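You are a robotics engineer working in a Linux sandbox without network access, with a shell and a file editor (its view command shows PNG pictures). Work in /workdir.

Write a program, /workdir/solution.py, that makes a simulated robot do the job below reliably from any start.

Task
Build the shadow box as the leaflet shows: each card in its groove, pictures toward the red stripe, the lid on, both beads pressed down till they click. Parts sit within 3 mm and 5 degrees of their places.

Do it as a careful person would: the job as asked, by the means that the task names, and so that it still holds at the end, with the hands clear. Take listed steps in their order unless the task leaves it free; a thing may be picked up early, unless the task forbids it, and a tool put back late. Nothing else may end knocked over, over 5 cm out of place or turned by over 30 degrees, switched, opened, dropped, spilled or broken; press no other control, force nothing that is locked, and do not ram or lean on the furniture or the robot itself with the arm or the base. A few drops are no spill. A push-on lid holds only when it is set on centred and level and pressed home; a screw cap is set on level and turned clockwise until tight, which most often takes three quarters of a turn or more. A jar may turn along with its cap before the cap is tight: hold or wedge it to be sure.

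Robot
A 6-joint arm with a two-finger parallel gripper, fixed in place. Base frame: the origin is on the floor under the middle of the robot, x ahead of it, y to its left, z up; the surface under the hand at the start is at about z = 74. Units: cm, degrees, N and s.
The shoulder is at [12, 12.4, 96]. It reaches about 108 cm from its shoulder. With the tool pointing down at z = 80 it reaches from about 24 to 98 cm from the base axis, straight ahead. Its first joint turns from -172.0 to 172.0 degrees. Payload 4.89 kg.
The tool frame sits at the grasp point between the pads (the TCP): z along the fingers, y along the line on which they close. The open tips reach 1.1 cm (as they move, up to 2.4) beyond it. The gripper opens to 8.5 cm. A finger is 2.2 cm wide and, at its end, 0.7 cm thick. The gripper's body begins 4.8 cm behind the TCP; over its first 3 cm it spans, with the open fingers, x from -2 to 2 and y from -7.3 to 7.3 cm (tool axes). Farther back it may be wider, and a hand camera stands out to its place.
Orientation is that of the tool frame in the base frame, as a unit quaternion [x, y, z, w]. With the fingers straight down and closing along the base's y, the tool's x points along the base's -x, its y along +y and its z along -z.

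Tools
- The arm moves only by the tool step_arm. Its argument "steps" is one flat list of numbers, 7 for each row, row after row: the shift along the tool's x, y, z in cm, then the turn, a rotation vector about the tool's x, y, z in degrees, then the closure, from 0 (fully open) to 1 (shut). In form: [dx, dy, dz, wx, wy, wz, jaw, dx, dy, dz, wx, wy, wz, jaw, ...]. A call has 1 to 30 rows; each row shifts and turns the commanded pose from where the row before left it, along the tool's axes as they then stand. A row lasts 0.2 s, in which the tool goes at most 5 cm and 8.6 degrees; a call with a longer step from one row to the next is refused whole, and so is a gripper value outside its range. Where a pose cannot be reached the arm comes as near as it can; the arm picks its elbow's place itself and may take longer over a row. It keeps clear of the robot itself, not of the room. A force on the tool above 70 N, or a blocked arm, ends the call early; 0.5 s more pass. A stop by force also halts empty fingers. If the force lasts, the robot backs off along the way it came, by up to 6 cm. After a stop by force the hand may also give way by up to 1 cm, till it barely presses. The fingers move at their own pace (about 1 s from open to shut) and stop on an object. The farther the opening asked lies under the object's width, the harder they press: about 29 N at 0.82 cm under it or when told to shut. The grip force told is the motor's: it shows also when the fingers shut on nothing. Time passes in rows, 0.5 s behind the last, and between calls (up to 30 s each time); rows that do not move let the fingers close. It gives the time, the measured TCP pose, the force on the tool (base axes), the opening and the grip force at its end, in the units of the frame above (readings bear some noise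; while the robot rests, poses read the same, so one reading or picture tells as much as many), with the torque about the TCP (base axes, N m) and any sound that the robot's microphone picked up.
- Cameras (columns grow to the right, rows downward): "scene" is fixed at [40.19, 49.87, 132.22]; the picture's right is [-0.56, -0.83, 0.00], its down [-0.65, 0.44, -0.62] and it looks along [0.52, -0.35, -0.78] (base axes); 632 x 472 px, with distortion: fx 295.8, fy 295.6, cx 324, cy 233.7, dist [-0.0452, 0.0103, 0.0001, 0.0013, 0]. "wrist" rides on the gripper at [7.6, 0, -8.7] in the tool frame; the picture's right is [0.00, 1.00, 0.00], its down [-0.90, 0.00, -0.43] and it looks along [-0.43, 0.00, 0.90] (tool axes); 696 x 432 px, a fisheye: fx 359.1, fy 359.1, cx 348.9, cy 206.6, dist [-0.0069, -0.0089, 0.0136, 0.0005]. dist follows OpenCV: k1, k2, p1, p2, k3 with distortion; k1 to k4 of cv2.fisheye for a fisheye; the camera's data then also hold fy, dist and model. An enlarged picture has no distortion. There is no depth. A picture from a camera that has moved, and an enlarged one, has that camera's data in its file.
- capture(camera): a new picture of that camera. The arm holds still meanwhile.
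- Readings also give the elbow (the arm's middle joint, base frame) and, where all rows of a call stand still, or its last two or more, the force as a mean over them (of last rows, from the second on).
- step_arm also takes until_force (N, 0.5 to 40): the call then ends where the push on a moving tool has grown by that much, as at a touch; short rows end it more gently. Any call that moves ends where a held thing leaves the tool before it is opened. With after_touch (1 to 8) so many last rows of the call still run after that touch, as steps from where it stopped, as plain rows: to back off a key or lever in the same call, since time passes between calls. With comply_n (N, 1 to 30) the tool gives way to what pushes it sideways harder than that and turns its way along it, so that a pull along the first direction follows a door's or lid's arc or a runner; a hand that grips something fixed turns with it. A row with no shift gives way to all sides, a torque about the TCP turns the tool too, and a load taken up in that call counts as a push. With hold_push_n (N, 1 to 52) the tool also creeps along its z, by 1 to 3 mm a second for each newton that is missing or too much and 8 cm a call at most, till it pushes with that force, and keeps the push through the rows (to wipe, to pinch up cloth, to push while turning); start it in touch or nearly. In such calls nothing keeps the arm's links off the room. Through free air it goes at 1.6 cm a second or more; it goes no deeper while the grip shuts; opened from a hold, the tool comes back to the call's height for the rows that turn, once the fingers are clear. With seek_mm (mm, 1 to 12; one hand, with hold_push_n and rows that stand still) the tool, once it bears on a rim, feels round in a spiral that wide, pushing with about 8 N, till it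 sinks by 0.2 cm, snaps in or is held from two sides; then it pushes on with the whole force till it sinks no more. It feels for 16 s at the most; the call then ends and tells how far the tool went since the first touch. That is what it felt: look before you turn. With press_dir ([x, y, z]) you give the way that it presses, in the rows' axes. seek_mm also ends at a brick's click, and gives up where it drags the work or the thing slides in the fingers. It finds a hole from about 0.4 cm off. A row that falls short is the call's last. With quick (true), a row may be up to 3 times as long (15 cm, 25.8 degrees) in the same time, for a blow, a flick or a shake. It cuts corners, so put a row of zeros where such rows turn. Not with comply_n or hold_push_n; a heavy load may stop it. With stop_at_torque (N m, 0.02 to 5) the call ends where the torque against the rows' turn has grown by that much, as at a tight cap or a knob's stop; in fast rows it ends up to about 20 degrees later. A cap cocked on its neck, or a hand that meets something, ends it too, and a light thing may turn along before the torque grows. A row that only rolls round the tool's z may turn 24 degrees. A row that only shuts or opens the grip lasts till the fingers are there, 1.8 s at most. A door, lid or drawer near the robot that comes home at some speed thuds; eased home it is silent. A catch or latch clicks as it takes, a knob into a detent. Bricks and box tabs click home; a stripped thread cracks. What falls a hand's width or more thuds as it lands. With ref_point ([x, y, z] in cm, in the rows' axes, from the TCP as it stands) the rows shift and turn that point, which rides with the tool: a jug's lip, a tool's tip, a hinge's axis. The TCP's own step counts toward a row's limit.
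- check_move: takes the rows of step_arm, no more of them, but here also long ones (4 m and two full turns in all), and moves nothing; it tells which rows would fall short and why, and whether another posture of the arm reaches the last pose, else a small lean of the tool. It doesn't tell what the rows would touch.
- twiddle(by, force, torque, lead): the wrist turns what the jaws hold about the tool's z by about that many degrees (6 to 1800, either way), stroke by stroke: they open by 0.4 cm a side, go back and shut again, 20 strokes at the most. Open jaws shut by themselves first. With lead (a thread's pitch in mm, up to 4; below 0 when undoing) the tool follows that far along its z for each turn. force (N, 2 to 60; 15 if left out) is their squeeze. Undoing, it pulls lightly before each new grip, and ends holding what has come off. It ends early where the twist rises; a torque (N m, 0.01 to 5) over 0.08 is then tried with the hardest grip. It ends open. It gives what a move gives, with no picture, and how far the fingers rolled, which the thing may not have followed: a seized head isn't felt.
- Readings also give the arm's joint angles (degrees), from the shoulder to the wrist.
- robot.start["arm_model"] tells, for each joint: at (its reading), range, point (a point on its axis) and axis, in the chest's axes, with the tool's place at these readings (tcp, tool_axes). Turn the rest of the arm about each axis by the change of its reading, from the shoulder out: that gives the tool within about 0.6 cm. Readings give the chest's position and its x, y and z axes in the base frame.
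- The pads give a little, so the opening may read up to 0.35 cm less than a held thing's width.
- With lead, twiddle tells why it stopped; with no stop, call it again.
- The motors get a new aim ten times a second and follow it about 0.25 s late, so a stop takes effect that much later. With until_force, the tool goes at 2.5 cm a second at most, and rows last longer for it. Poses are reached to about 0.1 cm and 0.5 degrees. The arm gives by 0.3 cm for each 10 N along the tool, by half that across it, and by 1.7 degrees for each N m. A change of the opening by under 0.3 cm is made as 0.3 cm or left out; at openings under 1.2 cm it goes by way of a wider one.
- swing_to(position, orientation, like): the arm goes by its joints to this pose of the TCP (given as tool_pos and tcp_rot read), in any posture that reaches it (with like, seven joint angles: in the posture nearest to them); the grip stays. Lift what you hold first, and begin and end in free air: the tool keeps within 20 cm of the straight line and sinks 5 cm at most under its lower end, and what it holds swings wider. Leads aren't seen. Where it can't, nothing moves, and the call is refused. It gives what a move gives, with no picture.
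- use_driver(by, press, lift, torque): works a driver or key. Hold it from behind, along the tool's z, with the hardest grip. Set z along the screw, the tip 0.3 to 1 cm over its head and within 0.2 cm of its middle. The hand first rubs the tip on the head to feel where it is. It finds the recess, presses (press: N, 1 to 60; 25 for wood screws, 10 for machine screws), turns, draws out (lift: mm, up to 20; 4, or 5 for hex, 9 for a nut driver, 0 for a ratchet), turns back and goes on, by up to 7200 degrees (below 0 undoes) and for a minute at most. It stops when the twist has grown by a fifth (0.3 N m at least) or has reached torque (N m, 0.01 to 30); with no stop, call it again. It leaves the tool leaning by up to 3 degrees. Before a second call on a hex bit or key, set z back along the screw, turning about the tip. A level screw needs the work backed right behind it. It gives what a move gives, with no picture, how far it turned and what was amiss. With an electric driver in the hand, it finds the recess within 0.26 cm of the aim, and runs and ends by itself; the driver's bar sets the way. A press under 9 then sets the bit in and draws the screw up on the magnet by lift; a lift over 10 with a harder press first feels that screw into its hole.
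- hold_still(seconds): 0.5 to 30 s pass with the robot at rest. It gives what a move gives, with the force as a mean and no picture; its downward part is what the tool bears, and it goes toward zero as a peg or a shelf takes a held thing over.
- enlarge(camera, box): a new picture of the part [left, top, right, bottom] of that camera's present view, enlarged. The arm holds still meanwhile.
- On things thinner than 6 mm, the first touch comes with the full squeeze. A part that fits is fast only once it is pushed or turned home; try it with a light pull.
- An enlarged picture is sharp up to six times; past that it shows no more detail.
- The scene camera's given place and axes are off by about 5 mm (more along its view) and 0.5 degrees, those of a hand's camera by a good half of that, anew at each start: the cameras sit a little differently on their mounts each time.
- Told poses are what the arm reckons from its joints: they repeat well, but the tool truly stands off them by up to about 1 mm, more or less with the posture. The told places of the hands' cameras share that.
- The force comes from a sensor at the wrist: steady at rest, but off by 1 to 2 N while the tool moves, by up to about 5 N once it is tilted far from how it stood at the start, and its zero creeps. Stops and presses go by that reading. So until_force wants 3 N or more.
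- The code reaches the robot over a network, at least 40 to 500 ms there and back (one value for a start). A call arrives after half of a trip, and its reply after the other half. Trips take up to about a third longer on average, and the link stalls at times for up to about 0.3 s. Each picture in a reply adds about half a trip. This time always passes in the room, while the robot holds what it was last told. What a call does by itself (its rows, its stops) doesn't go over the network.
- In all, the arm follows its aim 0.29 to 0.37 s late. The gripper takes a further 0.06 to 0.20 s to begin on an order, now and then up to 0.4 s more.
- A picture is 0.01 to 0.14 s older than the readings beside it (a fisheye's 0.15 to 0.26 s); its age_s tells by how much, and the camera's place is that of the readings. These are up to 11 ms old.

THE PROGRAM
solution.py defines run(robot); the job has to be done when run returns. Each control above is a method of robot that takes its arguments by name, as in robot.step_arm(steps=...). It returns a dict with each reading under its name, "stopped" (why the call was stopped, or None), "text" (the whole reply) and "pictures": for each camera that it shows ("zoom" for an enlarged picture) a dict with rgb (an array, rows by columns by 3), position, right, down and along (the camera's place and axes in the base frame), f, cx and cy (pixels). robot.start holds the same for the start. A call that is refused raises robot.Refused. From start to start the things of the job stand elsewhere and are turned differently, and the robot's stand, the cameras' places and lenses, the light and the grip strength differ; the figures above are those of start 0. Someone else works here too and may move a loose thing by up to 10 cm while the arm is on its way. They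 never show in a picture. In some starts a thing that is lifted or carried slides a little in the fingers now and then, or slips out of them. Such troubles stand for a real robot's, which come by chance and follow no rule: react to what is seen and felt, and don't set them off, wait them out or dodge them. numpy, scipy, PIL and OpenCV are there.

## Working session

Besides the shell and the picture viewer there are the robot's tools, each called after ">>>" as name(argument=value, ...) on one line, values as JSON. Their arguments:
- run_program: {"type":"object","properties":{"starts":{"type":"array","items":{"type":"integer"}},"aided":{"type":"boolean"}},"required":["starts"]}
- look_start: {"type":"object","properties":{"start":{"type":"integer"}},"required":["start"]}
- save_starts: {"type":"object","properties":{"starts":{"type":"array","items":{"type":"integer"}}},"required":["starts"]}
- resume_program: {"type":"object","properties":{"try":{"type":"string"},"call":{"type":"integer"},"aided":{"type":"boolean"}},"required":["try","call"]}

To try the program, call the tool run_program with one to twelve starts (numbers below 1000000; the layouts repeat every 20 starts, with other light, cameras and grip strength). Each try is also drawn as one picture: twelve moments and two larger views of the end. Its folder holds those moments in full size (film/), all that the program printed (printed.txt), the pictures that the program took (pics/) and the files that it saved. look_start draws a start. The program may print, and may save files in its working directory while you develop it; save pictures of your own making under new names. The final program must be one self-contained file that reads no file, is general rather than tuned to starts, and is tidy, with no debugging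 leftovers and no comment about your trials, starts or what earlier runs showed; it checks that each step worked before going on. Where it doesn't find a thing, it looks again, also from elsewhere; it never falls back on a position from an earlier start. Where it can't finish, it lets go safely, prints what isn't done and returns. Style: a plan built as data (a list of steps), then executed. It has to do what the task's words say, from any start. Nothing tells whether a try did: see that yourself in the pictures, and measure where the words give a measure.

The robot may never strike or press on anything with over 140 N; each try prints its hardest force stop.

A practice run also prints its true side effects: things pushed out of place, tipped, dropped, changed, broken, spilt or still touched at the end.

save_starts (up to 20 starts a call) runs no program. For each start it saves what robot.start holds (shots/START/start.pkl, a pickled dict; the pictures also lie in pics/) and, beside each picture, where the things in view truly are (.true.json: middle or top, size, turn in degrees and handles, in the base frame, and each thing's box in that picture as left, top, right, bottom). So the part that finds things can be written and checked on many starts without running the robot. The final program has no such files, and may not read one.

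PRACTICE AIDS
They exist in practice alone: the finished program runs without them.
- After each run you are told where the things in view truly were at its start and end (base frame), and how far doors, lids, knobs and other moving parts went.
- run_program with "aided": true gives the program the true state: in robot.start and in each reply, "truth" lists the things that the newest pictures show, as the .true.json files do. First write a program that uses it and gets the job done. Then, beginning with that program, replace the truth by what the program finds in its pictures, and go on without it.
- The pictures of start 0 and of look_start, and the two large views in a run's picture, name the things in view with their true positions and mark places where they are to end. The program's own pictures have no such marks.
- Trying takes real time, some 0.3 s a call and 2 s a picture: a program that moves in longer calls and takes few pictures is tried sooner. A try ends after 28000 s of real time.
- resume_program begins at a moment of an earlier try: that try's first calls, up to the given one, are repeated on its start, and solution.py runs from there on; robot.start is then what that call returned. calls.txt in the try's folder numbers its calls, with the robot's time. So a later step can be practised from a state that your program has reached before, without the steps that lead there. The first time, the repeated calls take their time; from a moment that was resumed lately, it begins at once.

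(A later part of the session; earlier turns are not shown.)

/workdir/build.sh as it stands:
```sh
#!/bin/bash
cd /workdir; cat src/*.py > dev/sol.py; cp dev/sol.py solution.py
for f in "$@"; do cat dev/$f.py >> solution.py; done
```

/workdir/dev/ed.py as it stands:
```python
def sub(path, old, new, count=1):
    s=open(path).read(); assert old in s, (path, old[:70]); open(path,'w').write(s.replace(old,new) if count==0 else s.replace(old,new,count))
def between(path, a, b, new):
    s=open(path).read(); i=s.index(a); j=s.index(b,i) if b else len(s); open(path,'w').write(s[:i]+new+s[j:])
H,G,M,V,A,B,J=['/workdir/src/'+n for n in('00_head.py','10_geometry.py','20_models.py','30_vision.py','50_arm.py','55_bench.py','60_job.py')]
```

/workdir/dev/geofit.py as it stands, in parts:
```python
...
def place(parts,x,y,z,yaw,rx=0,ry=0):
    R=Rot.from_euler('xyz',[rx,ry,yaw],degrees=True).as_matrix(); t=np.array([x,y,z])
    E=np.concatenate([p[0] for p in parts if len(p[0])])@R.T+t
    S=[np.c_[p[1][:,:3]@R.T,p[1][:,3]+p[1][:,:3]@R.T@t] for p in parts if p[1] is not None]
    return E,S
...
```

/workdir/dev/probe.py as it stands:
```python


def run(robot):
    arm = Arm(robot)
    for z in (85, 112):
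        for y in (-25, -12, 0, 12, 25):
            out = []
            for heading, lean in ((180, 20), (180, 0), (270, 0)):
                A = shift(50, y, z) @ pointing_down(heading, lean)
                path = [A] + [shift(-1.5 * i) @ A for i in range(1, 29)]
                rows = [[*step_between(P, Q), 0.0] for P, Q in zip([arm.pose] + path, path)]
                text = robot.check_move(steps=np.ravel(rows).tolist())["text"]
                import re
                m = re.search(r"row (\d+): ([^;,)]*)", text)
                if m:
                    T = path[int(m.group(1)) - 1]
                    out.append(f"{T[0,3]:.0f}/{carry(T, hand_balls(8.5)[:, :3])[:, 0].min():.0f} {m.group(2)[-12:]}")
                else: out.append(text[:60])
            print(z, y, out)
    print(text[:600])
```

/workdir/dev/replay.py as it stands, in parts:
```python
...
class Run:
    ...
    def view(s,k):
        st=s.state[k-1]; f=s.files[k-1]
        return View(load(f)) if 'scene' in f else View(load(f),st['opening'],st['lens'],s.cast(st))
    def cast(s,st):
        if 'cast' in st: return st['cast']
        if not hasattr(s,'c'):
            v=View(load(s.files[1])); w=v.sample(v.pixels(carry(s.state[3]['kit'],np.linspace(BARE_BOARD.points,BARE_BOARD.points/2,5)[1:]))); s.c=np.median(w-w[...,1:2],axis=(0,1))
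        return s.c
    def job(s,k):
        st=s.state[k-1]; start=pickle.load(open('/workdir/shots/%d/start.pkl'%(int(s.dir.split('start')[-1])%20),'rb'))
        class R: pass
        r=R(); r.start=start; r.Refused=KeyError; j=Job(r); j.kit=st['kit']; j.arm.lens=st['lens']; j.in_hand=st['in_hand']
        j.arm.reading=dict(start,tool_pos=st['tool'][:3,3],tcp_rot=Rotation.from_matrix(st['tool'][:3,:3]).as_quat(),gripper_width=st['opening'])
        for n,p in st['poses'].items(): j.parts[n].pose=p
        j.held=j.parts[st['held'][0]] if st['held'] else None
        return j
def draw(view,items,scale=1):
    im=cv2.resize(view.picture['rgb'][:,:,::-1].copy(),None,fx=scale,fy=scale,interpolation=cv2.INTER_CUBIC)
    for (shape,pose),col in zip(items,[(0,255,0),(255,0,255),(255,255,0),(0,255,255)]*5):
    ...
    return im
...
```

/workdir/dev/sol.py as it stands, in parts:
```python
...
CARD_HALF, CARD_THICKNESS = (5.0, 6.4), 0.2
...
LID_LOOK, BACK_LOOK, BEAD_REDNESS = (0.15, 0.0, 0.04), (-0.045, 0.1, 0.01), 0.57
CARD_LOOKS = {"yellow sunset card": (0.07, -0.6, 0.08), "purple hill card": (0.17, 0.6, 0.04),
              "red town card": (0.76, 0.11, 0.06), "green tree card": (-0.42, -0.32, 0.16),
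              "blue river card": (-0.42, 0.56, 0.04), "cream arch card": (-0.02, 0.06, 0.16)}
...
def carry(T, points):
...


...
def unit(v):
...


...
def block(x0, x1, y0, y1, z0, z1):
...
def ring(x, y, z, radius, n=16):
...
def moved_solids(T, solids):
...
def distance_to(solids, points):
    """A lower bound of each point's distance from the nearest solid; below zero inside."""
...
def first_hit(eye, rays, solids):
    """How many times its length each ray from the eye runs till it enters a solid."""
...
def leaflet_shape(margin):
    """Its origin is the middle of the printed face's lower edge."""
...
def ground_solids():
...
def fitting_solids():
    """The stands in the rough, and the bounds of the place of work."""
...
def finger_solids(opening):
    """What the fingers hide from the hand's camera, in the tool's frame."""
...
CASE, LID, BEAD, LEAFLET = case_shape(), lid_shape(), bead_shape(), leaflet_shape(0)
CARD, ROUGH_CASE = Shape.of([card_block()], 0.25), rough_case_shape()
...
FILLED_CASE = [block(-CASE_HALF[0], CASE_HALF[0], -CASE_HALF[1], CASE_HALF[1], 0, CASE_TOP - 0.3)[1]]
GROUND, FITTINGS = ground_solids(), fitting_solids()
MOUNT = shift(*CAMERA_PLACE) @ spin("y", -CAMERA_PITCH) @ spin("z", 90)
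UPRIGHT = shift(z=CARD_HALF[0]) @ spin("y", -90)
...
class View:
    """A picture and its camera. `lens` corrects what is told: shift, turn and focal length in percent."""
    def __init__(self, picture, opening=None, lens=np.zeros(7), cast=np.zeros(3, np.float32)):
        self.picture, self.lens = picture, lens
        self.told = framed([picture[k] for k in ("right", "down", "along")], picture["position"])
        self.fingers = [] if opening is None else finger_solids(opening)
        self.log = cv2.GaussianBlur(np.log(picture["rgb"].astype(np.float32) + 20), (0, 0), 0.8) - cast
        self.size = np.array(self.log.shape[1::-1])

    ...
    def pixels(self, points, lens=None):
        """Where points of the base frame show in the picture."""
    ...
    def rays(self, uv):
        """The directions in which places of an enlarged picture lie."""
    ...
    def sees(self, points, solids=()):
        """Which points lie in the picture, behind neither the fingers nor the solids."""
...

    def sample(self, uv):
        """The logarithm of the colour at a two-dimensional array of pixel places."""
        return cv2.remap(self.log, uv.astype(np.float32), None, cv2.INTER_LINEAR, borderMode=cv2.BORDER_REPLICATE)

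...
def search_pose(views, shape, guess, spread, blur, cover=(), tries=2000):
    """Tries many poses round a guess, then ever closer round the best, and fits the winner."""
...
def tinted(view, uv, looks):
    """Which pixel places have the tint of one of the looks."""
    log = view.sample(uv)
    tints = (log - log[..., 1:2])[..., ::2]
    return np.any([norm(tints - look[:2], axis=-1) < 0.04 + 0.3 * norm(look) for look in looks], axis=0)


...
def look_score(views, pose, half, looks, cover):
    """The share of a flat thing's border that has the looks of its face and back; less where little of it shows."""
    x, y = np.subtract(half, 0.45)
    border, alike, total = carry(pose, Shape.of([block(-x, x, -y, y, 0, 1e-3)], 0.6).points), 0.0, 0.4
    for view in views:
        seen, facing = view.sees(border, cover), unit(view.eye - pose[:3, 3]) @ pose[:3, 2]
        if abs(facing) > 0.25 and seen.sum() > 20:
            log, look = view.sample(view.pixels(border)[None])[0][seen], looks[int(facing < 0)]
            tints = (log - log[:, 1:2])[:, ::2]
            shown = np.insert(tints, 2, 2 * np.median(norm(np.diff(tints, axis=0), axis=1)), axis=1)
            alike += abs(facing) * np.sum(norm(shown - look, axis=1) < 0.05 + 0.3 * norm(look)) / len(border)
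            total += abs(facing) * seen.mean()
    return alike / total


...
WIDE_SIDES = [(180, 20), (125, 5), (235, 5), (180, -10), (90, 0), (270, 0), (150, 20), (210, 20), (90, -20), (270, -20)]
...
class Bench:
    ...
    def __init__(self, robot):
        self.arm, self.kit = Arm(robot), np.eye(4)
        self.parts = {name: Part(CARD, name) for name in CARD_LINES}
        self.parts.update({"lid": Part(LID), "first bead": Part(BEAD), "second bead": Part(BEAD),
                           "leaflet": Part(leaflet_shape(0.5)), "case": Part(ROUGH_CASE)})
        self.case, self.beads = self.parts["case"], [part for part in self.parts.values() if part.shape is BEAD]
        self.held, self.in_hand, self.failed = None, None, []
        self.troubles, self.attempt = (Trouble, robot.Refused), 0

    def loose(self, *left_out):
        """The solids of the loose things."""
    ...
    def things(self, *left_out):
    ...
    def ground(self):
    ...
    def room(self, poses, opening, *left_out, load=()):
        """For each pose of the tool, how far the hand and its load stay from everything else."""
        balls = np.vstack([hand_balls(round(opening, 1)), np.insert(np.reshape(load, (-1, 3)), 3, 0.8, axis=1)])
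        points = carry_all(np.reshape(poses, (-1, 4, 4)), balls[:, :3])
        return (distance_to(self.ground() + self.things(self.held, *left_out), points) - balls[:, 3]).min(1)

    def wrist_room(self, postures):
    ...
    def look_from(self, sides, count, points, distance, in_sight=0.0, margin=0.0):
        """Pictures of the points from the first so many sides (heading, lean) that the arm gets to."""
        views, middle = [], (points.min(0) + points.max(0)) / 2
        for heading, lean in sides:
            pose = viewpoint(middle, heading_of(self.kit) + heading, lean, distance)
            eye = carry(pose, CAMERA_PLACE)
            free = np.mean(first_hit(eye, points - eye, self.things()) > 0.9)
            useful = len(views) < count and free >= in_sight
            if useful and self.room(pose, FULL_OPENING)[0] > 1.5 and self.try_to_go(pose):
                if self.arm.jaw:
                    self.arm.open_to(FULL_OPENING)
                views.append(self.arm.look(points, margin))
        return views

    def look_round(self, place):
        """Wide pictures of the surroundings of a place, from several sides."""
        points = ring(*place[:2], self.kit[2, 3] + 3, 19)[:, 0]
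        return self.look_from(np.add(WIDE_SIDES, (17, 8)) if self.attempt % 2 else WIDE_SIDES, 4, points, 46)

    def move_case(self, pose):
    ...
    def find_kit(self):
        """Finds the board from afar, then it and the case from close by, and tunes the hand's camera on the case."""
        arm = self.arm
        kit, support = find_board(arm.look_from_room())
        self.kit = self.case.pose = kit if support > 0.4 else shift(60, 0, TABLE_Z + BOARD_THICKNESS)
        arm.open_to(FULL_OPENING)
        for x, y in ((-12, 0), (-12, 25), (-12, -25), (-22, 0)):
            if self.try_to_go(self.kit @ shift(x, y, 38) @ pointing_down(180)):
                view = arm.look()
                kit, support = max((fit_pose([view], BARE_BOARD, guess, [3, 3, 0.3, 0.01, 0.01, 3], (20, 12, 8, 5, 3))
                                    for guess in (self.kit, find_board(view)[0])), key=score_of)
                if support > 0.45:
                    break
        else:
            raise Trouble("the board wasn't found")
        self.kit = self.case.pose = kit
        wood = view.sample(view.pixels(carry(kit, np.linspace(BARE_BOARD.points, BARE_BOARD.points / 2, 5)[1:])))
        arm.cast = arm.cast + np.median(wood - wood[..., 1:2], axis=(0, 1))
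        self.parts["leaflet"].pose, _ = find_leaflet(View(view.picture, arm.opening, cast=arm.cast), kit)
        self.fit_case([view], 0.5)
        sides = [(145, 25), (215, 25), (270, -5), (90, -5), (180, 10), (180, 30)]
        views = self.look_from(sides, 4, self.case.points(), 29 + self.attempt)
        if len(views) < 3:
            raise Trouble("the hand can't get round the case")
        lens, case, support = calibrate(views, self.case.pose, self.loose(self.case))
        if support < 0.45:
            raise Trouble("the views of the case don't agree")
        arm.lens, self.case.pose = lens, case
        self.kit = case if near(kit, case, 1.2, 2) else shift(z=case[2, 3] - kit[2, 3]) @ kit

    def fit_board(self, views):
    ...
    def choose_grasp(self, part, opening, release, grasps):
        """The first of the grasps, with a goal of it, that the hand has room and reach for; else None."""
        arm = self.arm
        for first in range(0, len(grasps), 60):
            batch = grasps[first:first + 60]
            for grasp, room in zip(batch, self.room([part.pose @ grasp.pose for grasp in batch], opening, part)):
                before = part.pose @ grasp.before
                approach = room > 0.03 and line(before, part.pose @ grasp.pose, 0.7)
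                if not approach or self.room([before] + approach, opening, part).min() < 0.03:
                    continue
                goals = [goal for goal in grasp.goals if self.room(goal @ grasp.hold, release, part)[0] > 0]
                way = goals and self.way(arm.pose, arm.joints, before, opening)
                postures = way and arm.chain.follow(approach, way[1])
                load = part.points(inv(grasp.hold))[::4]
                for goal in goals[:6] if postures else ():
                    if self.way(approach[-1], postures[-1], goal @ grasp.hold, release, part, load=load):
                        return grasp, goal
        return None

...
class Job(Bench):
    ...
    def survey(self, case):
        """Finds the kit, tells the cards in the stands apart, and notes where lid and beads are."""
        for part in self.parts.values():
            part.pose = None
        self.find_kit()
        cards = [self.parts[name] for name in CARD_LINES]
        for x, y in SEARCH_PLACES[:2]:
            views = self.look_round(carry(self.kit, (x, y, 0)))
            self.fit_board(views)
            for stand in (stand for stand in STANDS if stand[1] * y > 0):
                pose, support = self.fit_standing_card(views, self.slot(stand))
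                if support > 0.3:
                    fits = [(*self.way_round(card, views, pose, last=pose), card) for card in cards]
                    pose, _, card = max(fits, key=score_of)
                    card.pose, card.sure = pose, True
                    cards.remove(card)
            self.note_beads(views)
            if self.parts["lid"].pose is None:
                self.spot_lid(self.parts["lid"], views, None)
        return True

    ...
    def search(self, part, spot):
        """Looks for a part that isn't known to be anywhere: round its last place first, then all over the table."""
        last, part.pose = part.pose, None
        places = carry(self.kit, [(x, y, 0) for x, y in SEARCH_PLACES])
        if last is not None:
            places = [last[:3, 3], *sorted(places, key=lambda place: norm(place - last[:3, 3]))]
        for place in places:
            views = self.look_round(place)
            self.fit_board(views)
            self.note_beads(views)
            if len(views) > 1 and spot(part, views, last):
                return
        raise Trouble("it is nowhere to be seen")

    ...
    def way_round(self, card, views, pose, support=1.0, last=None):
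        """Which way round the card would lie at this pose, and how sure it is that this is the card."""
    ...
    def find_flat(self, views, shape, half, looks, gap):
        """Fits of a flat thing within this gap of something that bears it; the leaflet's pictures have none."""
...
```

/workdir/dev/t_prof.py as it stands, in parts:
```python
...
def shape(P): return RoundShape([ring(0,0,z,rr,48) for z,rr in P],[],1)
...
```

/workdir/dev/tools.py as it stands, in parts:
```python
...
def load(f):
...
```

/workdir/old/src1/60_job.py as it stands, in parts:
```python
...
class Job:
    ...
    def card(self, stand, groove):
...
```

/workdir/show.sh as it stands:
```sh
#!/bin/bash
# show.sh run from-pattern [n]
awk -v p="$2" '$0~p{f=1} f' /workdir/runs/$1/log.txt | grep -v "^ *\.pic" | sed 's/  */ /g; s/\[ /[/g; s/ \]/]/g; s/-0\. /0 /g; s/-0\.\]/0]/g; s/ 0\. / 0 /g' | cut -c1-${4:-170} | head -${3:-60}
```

```bash
cd /workdir && rm dev/probe.py && cat > dev/e1.py <<'E'
from ed import *
sub(M,'''GROUND, FITTINGS = ground_solids(), fitting_solids()
''','''GROUND, FITTINGS, BACKDROP = ground_solids(), fitting_solids(), leaflet_shape(2).solids
ROBOT_BODY = [block(-50, 22, -20, 20, 0, 200)[1]]
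''')
sub(V,'''        self.fingers = [] if opening is None else finger_solids(opening)
''','''        self.fingers, self.backdrop = [] if opening is None else finger_solids(opening), []
''')
sub(V,'''    def sample(self, uv):''','''    def plain(self, uv):
        """Which places of an enlarged picture have no backdrop behind them, whose print can pass for any part."""
        return np.isinf(first_hit(self.eye, self.rays(uv.reshape(-1, 2)), self.backdrop)).reshape(uv.shape[:-1])

    def sample(self, uv):''')
sub(V,'''    return np.any([norm(tints - look[:2], axis=-1) < 0.04 + 0.3 * norm(look) for look in looks], axis=0)
''','''    alike = [norm(tints - look[:2], axis=-1) < 0.04 + 0.3 * norm(look) for look in looks]
    return np.any(alike, axis=0) & view.plain(uv)
''')
sub(V,'''        seen, facing = view.sees(border, cover), unit(view.eye - pose[:3, 3]) @ pose[:3, 2]
        if abs(facing) > 0.25 and seen.sum() > 20:
            log, look = view.sample(view.pixels(border)[None])[0][seen], looks[int(facing < 0)]
''','''        uv, facing = view.pixels(border), unit(view.eye - pose[:3, 3]) @ pose[:3, 2]
        seen = view.sees(border, cover) & view.plain(uv)
        if abs(facing) > 0.25 and seen.sum() > 20:
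            log, look = view.sample(uv[None, seen])[0], looks[int(facing < 0)]
''')
sub(B,'''        return (distance_to(self.ground() + self.things(self.held, *left_out), points) - balls[:, 3]).min(1)
''','''        solids = ROBOT_BODY + self.ground() + self.things(self.held, *left_out)
        return (distance_to(solids, points) - balls[:, 3]).min(1)
''')
sub(B,'''                views.append(self.arm.look(points, margin))
''','''                views.append(self.arm.look(points, margin))
                views[-1].backdrop = moved_solids(self.leaflet.pose, BACKDROP)
''')
sub(B,'''        """Wide pictures of the surroundings of a place, from several sides."""
        points = ring(*place[:2], self.kit[2, 3] + 3, 19)[:, 0]
        return self.look_from(np.add(WIDE_SIDES, (17, 8)) if self.attempt % 2 else WIDE_SIDES, 4, points, 46)
''','''        """Wide pictures of the surroundings of a place, from several sides. Notes where board and leaflet stand."""
        points, leaflet = ring(*place[:2], self.kit[2, 3] + 3, 19)[:, 0], self.leaflet
        views = self.look_from(np.add(WIDE_SIDES, (17, 8)) if self.attempt % 2 else WIDE_SIDES, 4, points, 46)
        self.fit_board(views)
        spread = [0.3, 1.5, 1e-3, 1e-3, 1e-3, 0.7]
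        pose, support = search_pose(views, LEAFLET, leaflet.pose, spread, 0.4, self.loose(leaflet))
        if support > 0.45:
            leaflet.pose = pose
        return views
''')
sub(B,'''        self.case, self.beads = self.parts["case"], [part for part in self.parts.values() if part.shape is BEAD]
''','''        self.case, self.leaflet = self.parts["case"], self.parts["leaflet"]
        self.beads = [part for part in self.parts.values() if part.shape is BEAD]
''')
sub(B,'''self.parts["leaflet"].pose, _ = find_leaflet''','''self.leaflet.pose, _ = find_leaflet''')
sub(B,'''                if not approach or self.room([before] + approach, opening, part).min() < 0.03:
                    continue
''','''                if not approach or self.room(approach, opening, part).min() < 0.03 or self.room(before, opening) < 0.2:
                    continue
''')
sub(B,'goals[:6] if postures','goals[:12] if postures')
sub(J,'''            views = self.look_round(carry(self.kit, (x, y, 0)))
            self.fit_board(views)
''','''            views = self.look_round(carry(self.kit, (x, y, 0)))
''')
sub(J,'''            views = self.look_round(place)
            self.fit_board(views)
''','''            views = self.look_round(place)
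''')
sub(J,'self.parts["leaflet"]','self.leaflet',0)
sub('/workdir/dev/replay.py',"""        return View(load(f)) if 'scene' in f else View(load(f),st['opening'],st['lens'],s.cast(st))
""","""        v=View(load(f)) if 'scene' in f else View(load(f),st['opening'],st['lens'],s.cast(st))
        if st['poses']['leaflet'] is not None: v.backdrop=moved_solids(st['poses']['leaflet'],BACKDROP)
        return v
""")
E
PYTHONPATH=dev:$PYTHONPATH python dev/e1.py && ./build.sh && cat dev/t_spot2.py
```

```text
# replays searches of runs without logs: groups of wide views while the card's pose is None
from replay import *
import sys,os
from multiprocessing import Pool
def calls(pats):
    for pat in pats:
      for d in sorted(glob.glob('/workdir/runs/'+pat)):
        S=pickle.load(open(d+'/state.pkl','rb'))
        for name in CARD_LINES:
            had=False
            for k,s in enumerate(S):
                if s['poses'][name] is not None: had=True
                elif had:
                    n=0
                    while k+n<len(S) and n<4 and S[k+n]['poses'][name] is None: n+=1
                    t=[t for s2 in S[k:k+12] for t in s2['truth'] or [] if t['name']==name][:1]
                    if t and (t[0]['tilt']>3): yield d.split('/')[-1],name,list(range(k+1,k+n+1)),t[0]
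                    break
def f(c):
    run,name,pics,tr=c; R=Run(run); j=R.job(pics[-1]); card=j.parts[name]; card.pose=None; j.held=None
    last=[s['poses'][name] for s in R.state[:pics[0]] if s['poses'][name] is not None][-1]
    views=[R.view(k) for k in pics]; t=time.time(); j.fit_board(views); ok=j.spot_card(card,views,last)
    s=f'{run[-7:]} {pics[-1]} {name[:6]} {carry(inv(j.kit),tr["centre"]).round(0)} t{tr["tilt"]} {time.time()-t:.0f}s'
    if ok: s+=f' err {norm(card.pose[:3,3]-tr["centre"]):.1f}'
    return s
if __name__=='__main__':
    for s in Pool(2).imap(f,list(calls(sys.argv[1:]))): print(s,flush=True)
```

```bash
cd /workdir; export OMP_NUM_THREADS=1; PYTHONPATH=dev:$PYTHONPATH timeout 570 python dev/t_spot2.py '025_*' '021_*' '018_*'
```

```text
_start1 19 yellow [ 7. 29.  4.] t66 24s
_start1 47 red to [ 8. 21.  3.] t90 12s err 0.2
start13 36 purple [ 6. -7.  8.] t4 29s err 0.2
start13 61 green  [ -3. -19.   5.] t90 27s err 0.2
start19 19 yellow [ 7. 12.  5.] t8 23s err 0.1
start19 48 red to [-3. 24.  5.] t90 14s err 0.2
start19 96 cream  [ -1. -19.   3.] t90 26s err 0.1
_start2 19 yellow [ 7. 11.  5.] t6 15s err 0.2
_start2 98 purple [11. -7.  2.] t90 13s err 0.2
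_start2 132 red to [-2. 15.  4.] t75 14s err 0.2
_start7 27 purple [ 7. -8.  5.] t4 24s err 0.3
_start7 84 red to [ 1.  1. 13.] t45 14s err 0.2
_start7 109 blue r [ 2. 21.  1.] t104 21s err 0.2
_start0 19 yellow [11. 29.  6.] t14 13s err 0.0
_start0 36 purple [ 6. -7.  8.] t5 34s err 0.2
_start0 83 cream  [ -1. -17.   3.] t90 24s err 0.1
_start1 33 red to [ 5. 14.  1.] t90 15s err 0.2
start13 19 yellow [ 7. 14.  5.] t12 24s err 0.2
start13 48 red to [-2. 26.  3.] t126 25s err 0.3
start13 74 green  [  5. -21.   2.] t76 13s err 0.1
start13 91 blue r [-6. 19.  6.] t12 16s err 0.2
start13 108 cream  [ -1. -19.   3.] t90 31s
start14 43 green  [-1. -1. 14.] t35 18s err 0.1
start18 35 red to [ 1.  1. 13.] t47 36s err 0.1
start18 68 cream  [ -1. -18.   3.] t90 25s err 0.1
_start8 19 yellow [ 7. 21.  3.] t53 12s err 0.1
_start8 44 purple [11. -7.  2.] t90 19s err 0.2
_start8 71 red to [ 8. 20.  3.] t90 14s err 0.3
_start8 97 green  [-2. -9. 12.] t89 19s err 0.1
_start8 122 cream  [ -1. -18.   3.] t90 26s err 0.2
start10 27 purple [  7. -18.   4.] t66 22s err 0.2
start10 52 green  [ -2. -18.   4.] t67 16s err 0.2
_start2 27 purple [  8. -14.   5.] t27 33s
_start2 94 green  [ -3. -22.   5.] t90 15s err 0.2
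_start6 19 yellow [14. 15.  1.] t110 11s err 0.1
_start6 99 purple [  7. -11.   5.] t9 28s err 0.1
_start6 148 red to [16. 31.  0.] t90 28s
_start6 256 blue r [-1. 18.  3.] t90 17s err 0.3
_start9 27 purple [  8. -13.   5.] t14 24s err 0.2
_start9 194 green  [  7. -22.   2.] t90 17s err 0.2
_start9 219 cream  [ -6. -20.   6.] t11 34s err 0.2
```

```bash
cd /workdir && ./show.sh 025_start1 "DROP yellow" 100 230 | grep -E "find_flat|spot_card|TROUBLE" | head -5; cat > dev/t1.py <<'E'
from replay import *
ims=[]
for name,k1,cn in (('025_start1',19,'yellow sunset card'),('018_start2',27,'purple hill card'),('021_start13',108,'cream arch card')):
    r=Run(name); j=r.job(k1); card=j.parts[cn]; j.held=None; card.pose=None
    views=[r.view(k) for k in range(k1-3,k1+1)]; j.fit_board(views)
    looks=(CARD_LOOKS[card.name],BACK_LOOK)
    fits=j.find_flat(views,CARD,CARD_HALF,looks,.6)
    for pose,sup,al in fits: print(name,(inv(j.kit)@pose)[:3,3],round(sup,2),round(al,2),j.way_round(card,views,pose,sup)[1])
    for v in views: ims.append(cv2.resize(draw(v,[(CARD,f[0]) for f in fits[:3]]),(440,440)))
cv2.imwrite('/workdir/pics/a.png',np.vstack([np.hstack(ims[i:i+4]) for i in (0,4,8)]))
E
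PYTHONPATH=dev:$PYTHONPATH python dev/t1.py
```

```text
 !!TROUBLE forced drop [call 55] line 1808
 <find_flat [8] <[-7.96 19.85 5.1] r 0.43 <[3.97 28.67 4.46] r 0.29 <[-7.92 21.62 4.37] r 0.30 <[5.51 30.77 2.34] r 0.39 <[-7.96 17.3 5.22] r 0.48 <[5.42 28.86 2.51] r 0.48 <[6.45 21.21 4.97] r 0.31 <[-7.95 18.29 4.53] r 0.34 40s
 <spot_card False None 54s
 <find_flat [1] <[7.12 29.03 4.41] r 0.81 17s
 <spot_card True <[7.12 29.03 4.41] r[0.1 -156.5 0.5]> 20s
025_start1 [-7.96 19.85  5.1 ] 0.43 0.65 0.1775584474609826
025_start1 [ 3.97 28.67  4.46] 0.29 0.69 0.05218467838856809
025_start1 [-7.92 21.62  4.37] 0.3 0.74 0.11454493265396784
025_start1 [ 5.51 30.77  2.34] 0.39 0.96 0.10868530513735067
025_start1 [-7.96 17.3   5.22] 0.48 0.53 0.17724966496185052
025_start1 [ 5.42 28.86  2.51] 0.48 0.8 0.11412667379394253
025_start1 [ 6.45 21.21  4.97] 0.31 0.6 0.07840583093106637
025_start1 [-7.95 18.29  4.53] 0.34 0.64 0.12868141878852601
018_start2 [  6.21 -16.69   5.03] 0.45 0.92 0.20462753505961756
018_start2 [  5.73 -15.98   6.87] 0.48 0.93 0.18481503306323363
018_start2 [  4.95 -17.3    6.06] 0.46 0.7 0.22791096287945023
018_start2 [  4.93 -16.78   6.31] 0.47 0.79 0.23591580627428427
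018_start2 [  6.27 -16.95   4.84] 0.41 0.83 0.174973604628095
018_start2 [  8.05 -13.64   4.24] 0.6 0.76 0.13275590060471532
018_start2 [  5.68 -15.2    7.1 ] 0.47 0.89 0.18646694810524655
018_start2 [  4.91 -17.81   6.03] 0.46 0.69 0.21415790342705146
021_start13 [ -1.76 -18.99   0.44] 0.53 0.81 0.32172790100576754
021_start13 [-8.31  2.73  4.64] 0.23 0.28 0.12610900089478339
021_start13 [ -2.39 -18.27   5.29] 0.4 0.72 0.22003080377782933
021_start13 [-7.73 -3.09  3.52] 0.24 0.11 0.062185687850265584
021_start13 [ -8.11 -18.87   4.17] 0.2 0.14 0.08674128186132622
021_start13 [-8.14 -4.69  3.64] 0.25 0.18 0.11101418735351959
021_start13 [ -8.15 -18.79   4.74] 0.31 0.15 0.10599481330582163
021_start13 [ -1.04 -19.92  -0.99] 0.0 0.38 0.0
```

View /workdir/pics/a.png

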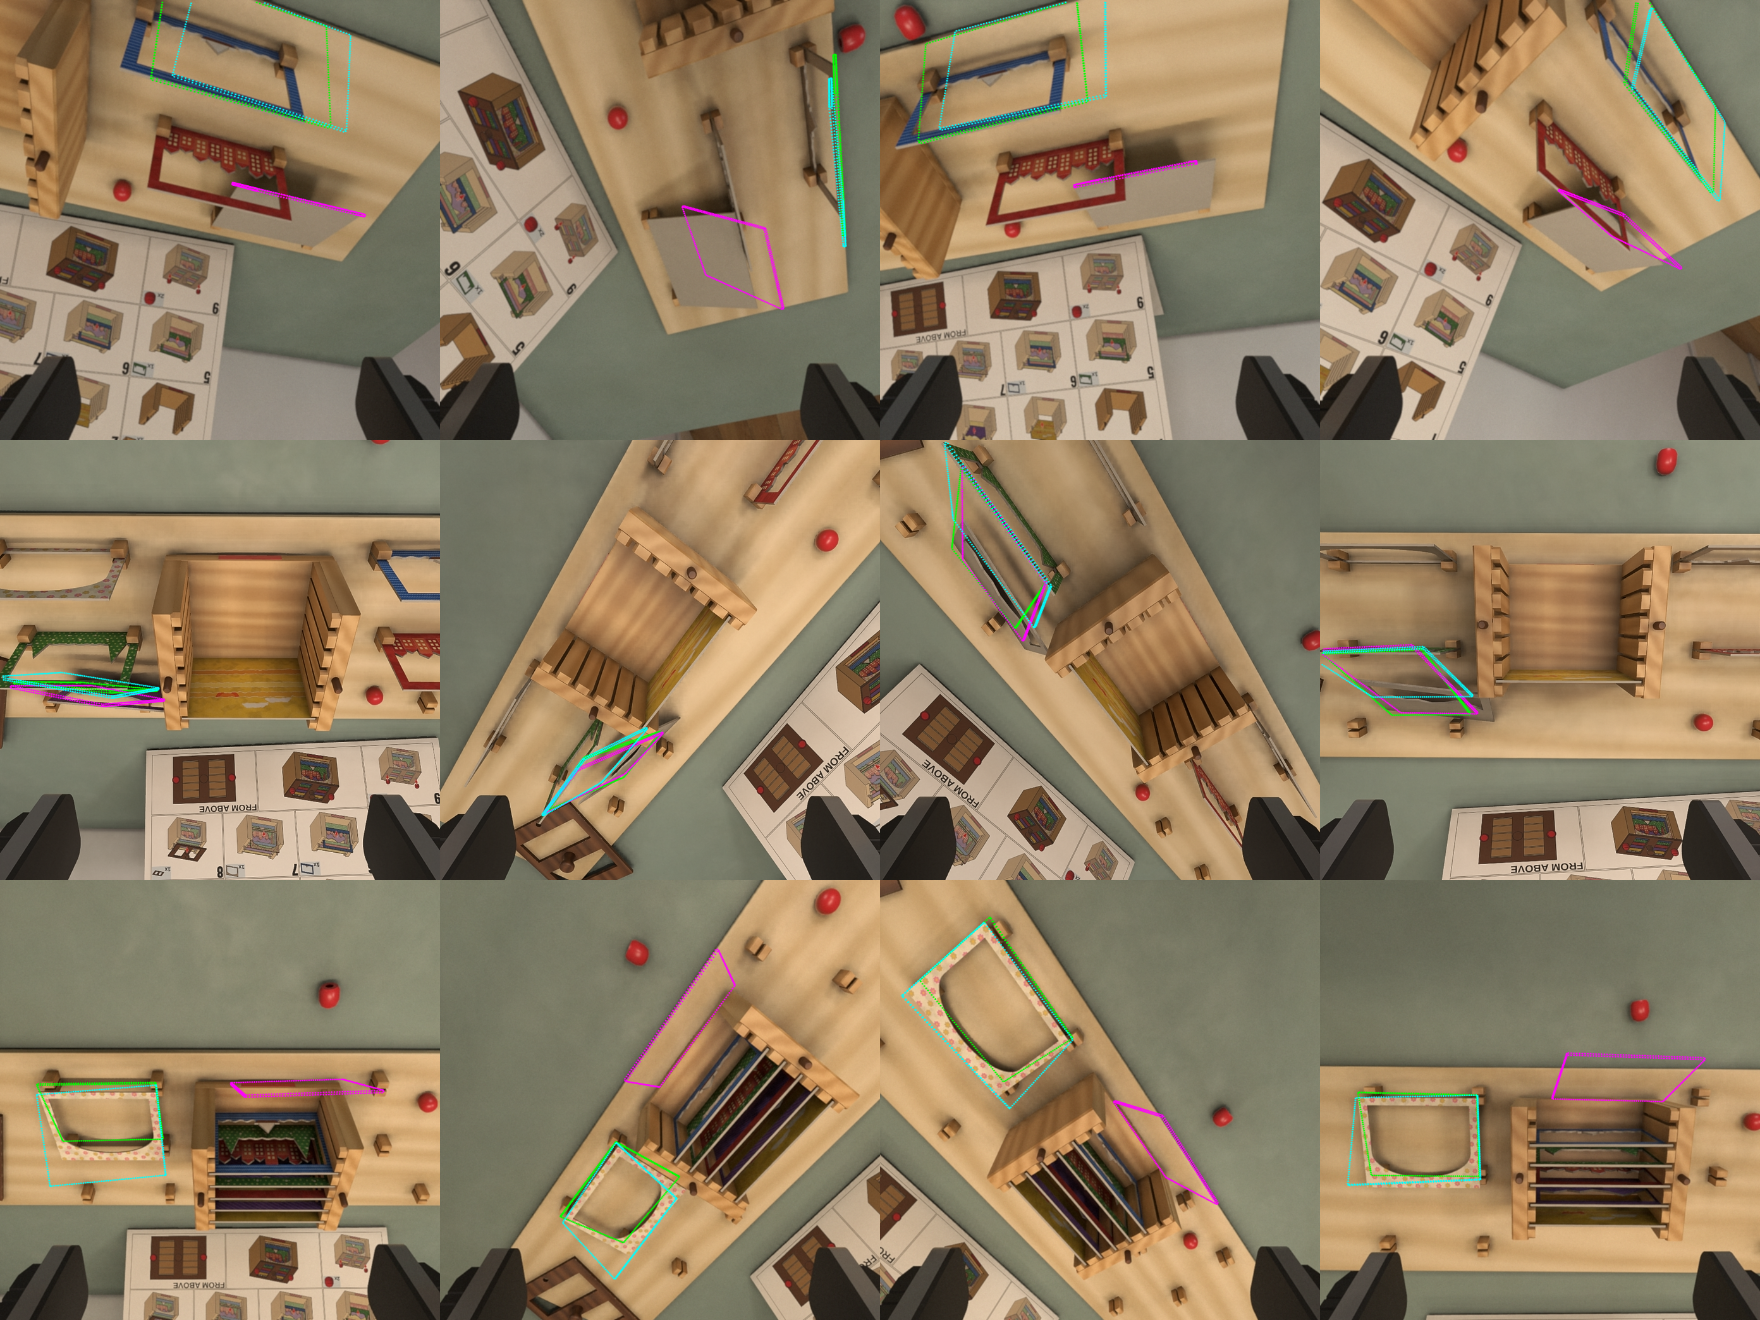

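```bash
cd /workdir && mkdir -p old/v27 && cp src/* old/v27/ && ./build.sh dbg && awk 'length>120' dev/sol.py | wc -l
```

```text
0
```

>>> run_program(starts=[20,21,22,23,24,25,26,27,28,29], aided=true)

```text
start 20: the program ran to its end; ended at 587 s after 314 calls; force stops 0; side effects: none; picture: runs/027_start20/film.png
truly, at the start (base frame, cm): yellow sunset card middle [66.5, 57.0, 80.1], turned -90.0 degrees; purple hill card middle [66.5, 10.0, 80.1], turned -90.0 degrees; red town card middle [57.5, 49.0, 80.1], turned -90.0 degrees; green tree card middle [57.5, 10.0, 80.1], turned -90.0 degrees; blue river card middle [48.5, 46.0, 80.1], turned -90.0 degrees; cream arch card middle [48.5, 10.0, 80.1], turned -90.0 degrees; slotted lid middle [65.2, -10.3, 76.6], turned -160.0 degrees; red end bead middle [63.9, 37.5, 76.1], turned 68.0 degrees; red end bead middle [60.4, 44.4, 76.1], turned -79.0 degrees; grooved case middle [55.0, 28.0, 81.8], turned -90.0 degrees; shadow box project board middle [58.0, 28.0, 75.7], turned -90.0 degrees; shadow box leaflet middle [87.2, 22.2, 87.3], turned -90.0 degrees
truly, at the end (base frame, cm): yellow sunset card middle [59.8, 28.0, 81.7], turned -90.0 degrees; purple hill card middle [57.8, 28.0, 81.7], turned -90.0 degrees; red town card middle [55.9, 28.0, 81.7], turned -90.0 degrees; green tree card middle [54.0, 27.9, 81.7], turned -90.0 degrees; blue river card middle [52.1, 28.0, 81.7], turned -90.0 degrees; cream arch card middle [50.2, 27.9, 81.7], turned -90.0 degrees; slotted lid middle [55.0, 28.0, 88.4], turned 90.0 degrees; red end bead middle [55.0, 35.3, 88.5], turned -156.0 degrees; red end bead middle [55.0, 20.7, 88.5], turned 102.0 degrees; grooved case middle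 [55.0, 28.0, 81.8], turned -90.0 degrees; shadow box project board middle [58.0, 28.0, 75.7], turned -90.0 degrees; shadow box leaflet middle [87.2, 22.2, 87.3], turned -90.0 degrees
The shadow box is built.

start 21: the program ran to its end; ended at 795 s after 345 calls; force stops 0; side effects: none; picture: runs/027_start21/film.png
truly, at the start (base frame, cm): yellow sunset card middle [71.5, 67.0, 80.1], turned -90.0 degrees; purple hill card middle [71.5, 20.0, 80.1], turned -90.0 degrees; red town card middle [62.5, 59.0, 80.1], turned -90.0 degrees; green tree card middle [62.5, 20.0, 80.1], turned -90.0 degrees; blue river card middle [53.5, 56.0, 80.1], turned -90.0 degrees; cream arch card middle [53.5, 20.0, 80.1], turned -90.0 degrees; slotted lid middle [63.1, 0.4, 76.6], turned 176.0 degrees; red end bead middle [71.1, 50.2, 76.1], turned 83.0 degrees; red end bead middle [48.9, 50.6, 75.0], turned -86.0 degrees; grooved case middle [60.0, 38.0, 81.8], turned -90.0 degrees
truly, at the end (base frame, cm): yellow sunset card middle [64.8, 38.0, 81.7], turned -90.0 degrees; purple hill card middle [62.8, 38.0, 81.7], turned -90.0 degrees; red town card middle [60.9, 38.0, 81.7], turned -90.0 degrees; green tree card middle [59.0, 38.0, 81.7], turned -90.0 degrees; blue river card middle [57.2, 38.0, 81.7], turned -90.0 degrees; cream arch card middle [55.3, 38.0, 81.7], turned -90.0 degrees; slotted lid middle [59.9, 38.1, 88.4], turned -90.0 degrees; red end bead middle [60.0, 45.3, 88.5], turned -172.0 degrees; red end bead middle [60.0, 30.7, 88.5], turned -20.0 degrees; grooved case middle [60.0, 38.0, 81.8], turned -90.0 degrees; shadow box project board middle [63.0, 38.0, 75.7], turned -90.0 degrees; shadow box leaflet middle [87.8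, 44.6, 87.3], turned -87.0 degrees
The shadow box is built.

start 22: the program ran to its end; ended at 877 s after 454 calls; force stops 0; side effects: none; picture: runs/027_start22/film.png
truly, at the start (base frame, cm): yellow sunset card middle [71.5, 57.0, 80.1], turned -90.0 degrees; purple hill card middle [71.5, 10.0, 80.1], turned -90.0 degrees; red town card middle [62.5, 49.0, 80.1], turned -90.0 degrees; green tree card middle [62.5, 10.0, 80.1], turned -90.0 degrees; blue river card middle [53.5, 46.0, 80.1], turned -90.0 degrees; cream arch card middle [53.5, 10.0, 80.1], turned -90.0 degrees; slotted lid middle [71.1, -8.5, 76.6], turned 157.0 degrees; red end bead middle [44.0, 38.1, 74.9], turned 87.0 degrees; red end bead middle [70.7, 44.4, 76.1], turned 163.0 degrees
truly, at the end (base frame, cm): yellow sunset card middle [64.8, 28.1, 81.7], turned -90.0 degrees; purple hill card middle [62.8, 28.0, 81.7], turned -90.0 degrees; red town card middle [60.9, 28.0, 81.7], turned -90.0 degrees; green tree card middle [59.0, 28.0, 81.7], turned -90.0 degrees; blue river card middle [57.1, 28.0, 81.7], turned -90.0 degrees; cream arch card middle [55.2, 28.0, 81.7], turned -90.0 degrees; slotted lid middle [60.0, 28.1, 88.4], turned 90.0 degrees; red end bead middle [60.0, 20.8, 88.5], turned 73.0 degrees; red end bead middle [60.0, 35.4, 88.5], turned -18.0 degrees; grooved case middle [60.0, 28.1, 81.8], turned -90.0 degrees; shadow box project board middle [63.0, 28.0, 75.7], turned -90.0 degrees; shadow box leaflet middle [90.6, 35.9, 87.3], turned -86.0 degrees
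second bead: it slipped out of the fingers
The shadow box is built.

start 23: the program ran to its end; ended at 692 s after 390 calls; force stops 0; side effects: none; picture: runs/027_start23/film.png
truly, at the start (base frame, cm): yellow sunset card middle [66.5, 57.0, 80.1], turned -90.0 degrees; purple hill card middle [66.5, 10.0, 80.1], turned -90.0 degrees; red town card middle [57.5, 49.0, 80.1], turned -90.0 degrees; green tree card middle [57.5, 10.0, 80.1], turned -90.0 degrees; blue river card middle [48.5, 46.0, 80.1], turned -90.0 degrees; cream arch card middle [48.5, 10.0, 80.1], turned -90.0 degrees; slotted lid middle [59.0, -16.1, 76.5], turned -107.0 degrees; red end bead middle [69.3, 54.1, 76.1], turned -90.0 degrees; red end bead middle [66.3, 33.2, 76.1], turned 81.0 degrees; grooved case middle [55.0, 28.0, 81.8], turned -90.0 degrees; shadow box project board middle [58.0, 28.0, 75.7], turned -90.0 degrees; shadow box leaflet middle [84.3, 24.8, 87.3], turned -96.0 degrees
truly, at the end (base frame, cm): yellow sunset card middle [59.8, 28.1, 81.7], turned -90.0 degrees; purple hill card middle [57.8, 28.1, 81.7], turned -90.0 degrees; red town card middle [55.9, 28.1, 81.7], turned -90.0 degrees; green tree card middle [54.0, 28.1, 81.7], turned -90.0 degrees; blue river card middle [52.1, 28.0, 81.7], turned -90.0 degrees; cream arch card middle [50.3, 28.0, 81.7], turned -90.0 degrees; slotted lid middle [54.9, 28.1, 88.4], turned -90.0 degrees; red end bead middle [55.0, 20.8, 88.5], turned 91.0 degrees; red end bead middle [55.0, 35.4, 88.5], turned -145.0 degrees; grooved case middle [55.0, 28.1, 81.8], turned -90.0 degrees; shadow box project board middle [58.0, 28.0, 75.7], turned -90.0 degrees; shadow box leaflet middle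 [84.3, 24.8, 87.3], turned -96.0 degrees
The shadow box is built.

start 24: the program ran to its end; ended at 945 s after 478 calls; force stops 0; side effects: none; picture: runs/027_start24/film.png
truly, at the start (base frame, cm): yellow sunset card middle [76.5, 37.0, 80.1], turned -90.0 degrees; purple hill card middle [76.5, -10.0, 80.1], turned -90.0 degrees; red town card middle [67.5, 29.0, 80.1], turned -90.0 degrees; green tree card middle [67.5, -10.0, 80.1], turned -90.0 degrees; blue river card middle [58.5, 26.0, 80.1], turned -90.0 degrees; cream arch card middle [58.5, -10.0, 80.1], turned -90.0 degrees; slotted lid middle [75.1, -34.7, 76.6], turned 12.0 degrees; red end bead middle [73.1, 37.3, 76.1], turned 114.0 degrees; red end bead middle [83.0, 40.3, 75.0], turned -53.0 degrees
truly, at the end (base frame, cm): yellow sunset card middle [69.8, 7.8, 81.7], turned -91.0 degrees; purple hill card middle [67.8, 7.9, 81.7], turned -91.0 degrees; red town card middle [65.9, 8.0, 81.7], turned -91.0 degrees; green tree card middle [64.0, 7.9, 81.7], turned -91.0 degrees; blue river card middle [62.1, 8.0, 81.7], turned -91.0 degrees; cream arch card middle [60.3, 8.0, 81.7], turned -91.0 degrees; slotted lid middle [65.0, 8.0, 88.4], turned -91.0 degrees; red end bead middle [65.1, 15.3, 88.5], turned -68.0 degrees; red end bead middle [64.9, 0.7, 88.5], turned -36.0 degrees; grooved case middle [65.0, 8.0, 81.8], turned -91.0 degrees; shadow box project board middle [68.0, 8.0, 75.7], turned -90.0 degrees; shadow box leaflet middle [96.4, 0.3, 87.3], turned -93.0 degrees
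second bead: it slipped out of the fingers
second bead: it slipped out of the fingers
The shadow box is built.

start 25: the program ran to its end; ended at 888 s after 422 calls; force stops 0; side effects: none; picture: runs/027_start25/film.png
truly, at the start (base frame, cm): yellow sunset card middle [66.5, 67.0, 80.1], turned -90.0 degrees; purple hill card middle [66.5, 20.0, 80.1], turned -90.0 degrees; red town card middle [57.5, 59.0, 80.1], turned -90.0 degrees; green tree card middle [57.5, 20.0, 80.1], turned -90.0 degrees; blue river card middle [48.5, 56.0, 80.1], turned -90.0 degrees; cream arch card middle [48.5, 20.0, 80.1], turned -90.0 degrees; slotted lid middle [65.7, -4.2, 76.6], turned 111.0 degrees; red end bead middle [61.3, 58.1, 76.1], turned 160.0 degrees; red end bead middle [39.2, 67.8, 74.9], turned 83.0 degrees; grooved case middle [55.0, 38.0, 81.8], turned -90.0 degrees
truly, at the end (base frame, cm): yellow sunset card middle [59.8, 38.0, 81.7], turned -90.0 degrees; purple hill card middle [57.8, 38.0, 81.7], turned -90.0 degrees; red town card middle [55.9, 38.1, 81.7], turned -90.0 degrees; green tree card middle [54.0, 38.0, 81.7], turned -90.0 degrees; blue river card middle [52.1, 38.1, 81.7], turned -90.0 degrees; cream arch card middle [50.2, 38.0, 81.7], turned -90.0 degrees; slotted lid middle [55.0, 38.0, 88.4], turned -91.0 degrees; red end bead middle [54.9, 30.7, 88.5], turned -24.0 degrees; red end bead middle [55.0, 45.3, 88.5], turned -7.0 degrees; grooved case middle [55.0, 38.0, 81.8], turned -90.0 degrees; shadow box project board middle [58.0, 38.0, 75.7], turned -90.0 degrees; shadow box leaflet middle [85.4, 45.0, 87.3], turned -93.0 degrees
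yellow sunset card: it slipped out of the fingers
The shadow box is built.

start 26: the program ran to its end; ended at 685 s after 357 calls; force stops 0; side effects: none; picture: runs/027_start26/film.png
truly, at the start (base frame, cm): yellow sunset card middle [66.5, 52.0, 80.1], turned -90.0 degrees; purple hill card middle [66.5, 5.0, 80.1], turned -90.0 degrees; red town card middle [57.5, 44.0, 80.1], turned -90.0 degrees; green tree card middle [57.5, 5.0, 80.1], turned -90.0 degrees; blue river card middle [48.5, 41.0, 80.1], turned -90.0 degrees; cream arch card middle [48.5, 5.0, 80.1], turned -90.0 degrees; slotted lid middle [57.1, -11.1, 76.6], turned -17.0 degrees; red end bead middle [63.2, 37.3, 76.1], turned -140.0 degrees; red end bead middle [52.4, 47.4, 76.1], turned 151.0 degrees; grooved case middle [55.0, 23.0, 81.8], turned -90.0 degrees; shadow box project board middle [58.0, 23.0, 75.7], turned -90.0 degrees; shadow box leaflet middle [85.1, 28.7, 87.3], turned -87.0 degrees
truly, at the end (base frame, cm): yellow sunset card middle [59.8, 23.1, 81.7], turned -90.0 degrees; purple hill card middle [57.8, 23.0, 81.7], turned -90.0 degrees; red town card middle [55.9, 23.1, 81.7], turned -90.0 degrees; green tree card middle [54.0, 23.1, 81.7], turned -90.0 degrees; blue river card middle [52.1, 23.0, 81.7], turned -90.0 degrees; cream arch card middle [50.3, 23.0, 81.7], turned -90.0 degrees; slotted lid middle [55.1, 23.0, 88.4], turned 90.0 degrees; red end bead middle [55.0, 30.3, 88.5], turned -3.0 degrees; red end bead middle [55.1, 15.8, 88.5], turned -31.0 degrees; grooved case middle [55.0, 23.0, 81.8], turned -90.0 degrees; shadow box project board middle [58.0, 23.0, 75.7], turned -90.0 degrees; shadow box leaflet middle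 [85.1, 28.7, 87.3], turned -87.0 degrees
lid: it slipped out of the fingers
The shadow box is built.

start 27: the program ran to its end; ended at 704 s after 369 calls; force stops 0; side effects: none; picture: runs/027_start27/film.png
truly, at the start (base frame, cm): yellow sunset card middle [66.5, 57.0, 80.1], turned -90.0 degrees; purple hill card middle [66.5, 10.0, 80.1], turned -90.0 degrees; red town card middle [57.5, 49.0, 80.1], turned -90.0 degrees; green tree card middle [57.5, 10.0, 80.1], turned -90.0 degrees; blue river card middle [48.5, 46.0, 80.1], turned -90.0 degrees; cream arch card middle [48.5, 10.0, 80.1], turned -90.0 degrees; slotted lid middle [60.5, -14.2, 76.6], turned -56.0 degrees; red end bead middle [54.3, 56.3, 76.1], turned 60.0 degrees; red end bead middle [70.0, 61.9, 76.1], turned 59.0 degrees; grooved case middle [55.0, 28.0, 81.8], turned -90.0 degrees; shadow box project board middle [58.0, 28.0, 75.7], turned -90.0 degrees; shadow box leaflet middle [85.1, 27.4, 87.3], turned -85.0 degrees
truly, at the end (base frame, cm): yellow sunset card middle [59.7, 27.9, 81.7], turned -90.0 degrees; purple hill card middle [57.8, 27.9, 81.7], turned -90.0 degrees; red town card middle [55.9, 28.0, 81.7], turned -90.0 degrees; green tree card middle [54.0, 28.0, 81.7], turned -90.0 degrees; blue river card middle [52.2, 28.0, 81.7], turned -90.0 degrees; cream arch card middle [50.3, 28.0, 81.7], turned -90.0 degrees; slotted lid middle [55.0, 27.9, 88.4], turned 90.0 degrees; red end bead middle [55.0, 20.7, 88.5], turned -123.0 degrees; red end bead middle [55.1, 35.3, 88.5], turned 105.0 degrees; grooved case middle [55.0, 28.0, 81.8], turned -90.0 degrees; shadow box project board middle [58.0, 28.0, 75.7], turned -90.0 degrees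; shadow box leaflet middle [85.1, 27.4, 87.3], turned -85.0 degrees
first bead: it isn't where it was
The shadow box is built.

start 28: the program ran to its end; ended at 823 s after 445 calls; force stops 0; side effects: none; picture: runs/027_start28/film.png
truly, at the start (base frame, cm): yellow sunset card middle [76.5, 27.0, 80.1], turned -90.0 degrees; purple hill card middle [76.5, -20.0, 80.1], turned -90.0 degrees; red town card middle [67.5, 19.0, 80.1], turned -90.0 degrees; green tree card middle [67.5, -20.0, 80.1], turned -90.0 degrees; blue river card middle [58.5, 16.0, 80.1], turned -90.0 degrees; cream arch card middle [58.5, -20.0, 80.1], turned -90.0 degrees; slotted lid middle [71.6, -42.9, 76.6], turned 123.0 degrees; red end bead middle [49.0, 2.4, 75.0], turned -94.0 degrees; red end bead middle [73.5, 10.7, 76.1], turned -53.0 degrees; grooved case middle [65.0, -2.0, 81.8], turned -90.0 degrees; shadow box project board middle [68.0, -2.0, 75.7], turned -90.0 degrees
truly, at the end (base frame, cm): yellow sunset card middle [69.8, -1.8, 81.7], turned -89.0 degrees; purple hill card middle [67.8, -1.8, 81.7], turned -89.0 degrees; red town card middle [65.9, -1.9, 81.7], turned -89.0 degrees; green tree card middle [64.0, -1.9, 81.7], turned -89.0 degrees; blue river card middle [62.1, -2.0, 81.7], turned -89.0 degrees; cream arch card middle [60.3, -2.1, 81.7], turned -89.0 degrees; slotted lid middle [65.0, -2.0, 88.4], turned -90.0 degrees; red end bead middle [65.1, -9.2, 88.5], turned 137.0 degrees; red end bead middle [65.0, 5.4, 88.5], turned 112.0 degrees; grooved case middle [65.0, -1.9, 81.8], turned -89.0 degrees; shadow box project board middle [68.0, -2.0, 75.7], turned -90.0 degrees; shadow box leaflet middle [94.2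, -3.4, 87.3], turned -96.0 degrees
second bead: it isn't where it was
The shadow box is built.

start 29: the program ran to its end; ended at 642 s after 342 calls; force stops 0; side effects: none; picture: runs/027_start29/film.png
truly, at the start (base frame, cm): yellow sunset card middle [87.3, -20.9, 80.1], turned -135.0 degrees; purple hill card middle [54.1, -54.1, 80.1], turned -135.0 degrees; red town card middle [75.3, -20.2, 80.1], turned -135.0 degrees; green tree card middle [47.7, -47.7, 80.1], turned -135.0 degrees; blue river card middle [66.8, -15.9, 80.1], turned -135.0 degrees; cream arch card middle [41.4, -41.4, 80.1], turned -135.0 degrees; slotted lid middle [38.0, -61.0, 76.6], turned -45.0 degrees; red end bead middle [83.7, -14.7, 76.1], turned 123.0 degrees; red end bead middle [59.9, -18.9, 76.1], turned -19.0 degrees
truly, at the end (base frame, cm): yellow sunset card middle [62.1, -36.6, 81.7], turned -135.0 degrees; purple hill card middle [60.7, -35.1, 81.7], turned -135.0 degrees; red town card middle [59.4, -33.8, 81.7], turned -135.0 degrees; green tree card middle [58.0, -32.5, 81.7], turned -135.0 degrees; blue river card middle [56.7, -31.1, 81.7], turned -135.0 degrees; cream arch card middle [55.3, -29.9, 81.7], turned -135.0 degrees; slotted lid middle [58.6, -33.2, 88.4], turned 45.0 degrees; red end bead middle [63.8, -28.0, 88.5], turned -117.0 degrees; red end bead middle [53.5, -38.4, 88.5], turned -18.0 degrees; grooved case middle [58.7, -33.2, 81.8], turned -135.0 degrees; shadow box project board middle [60.8, -35.4, 75.7], turned -135.0 degrees; shadow box leaflet middle [72.5, -62.7, 87.3], turned -140.0 degrees
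first bead: it has slid too far in the fingers
The shadow box is built.
```

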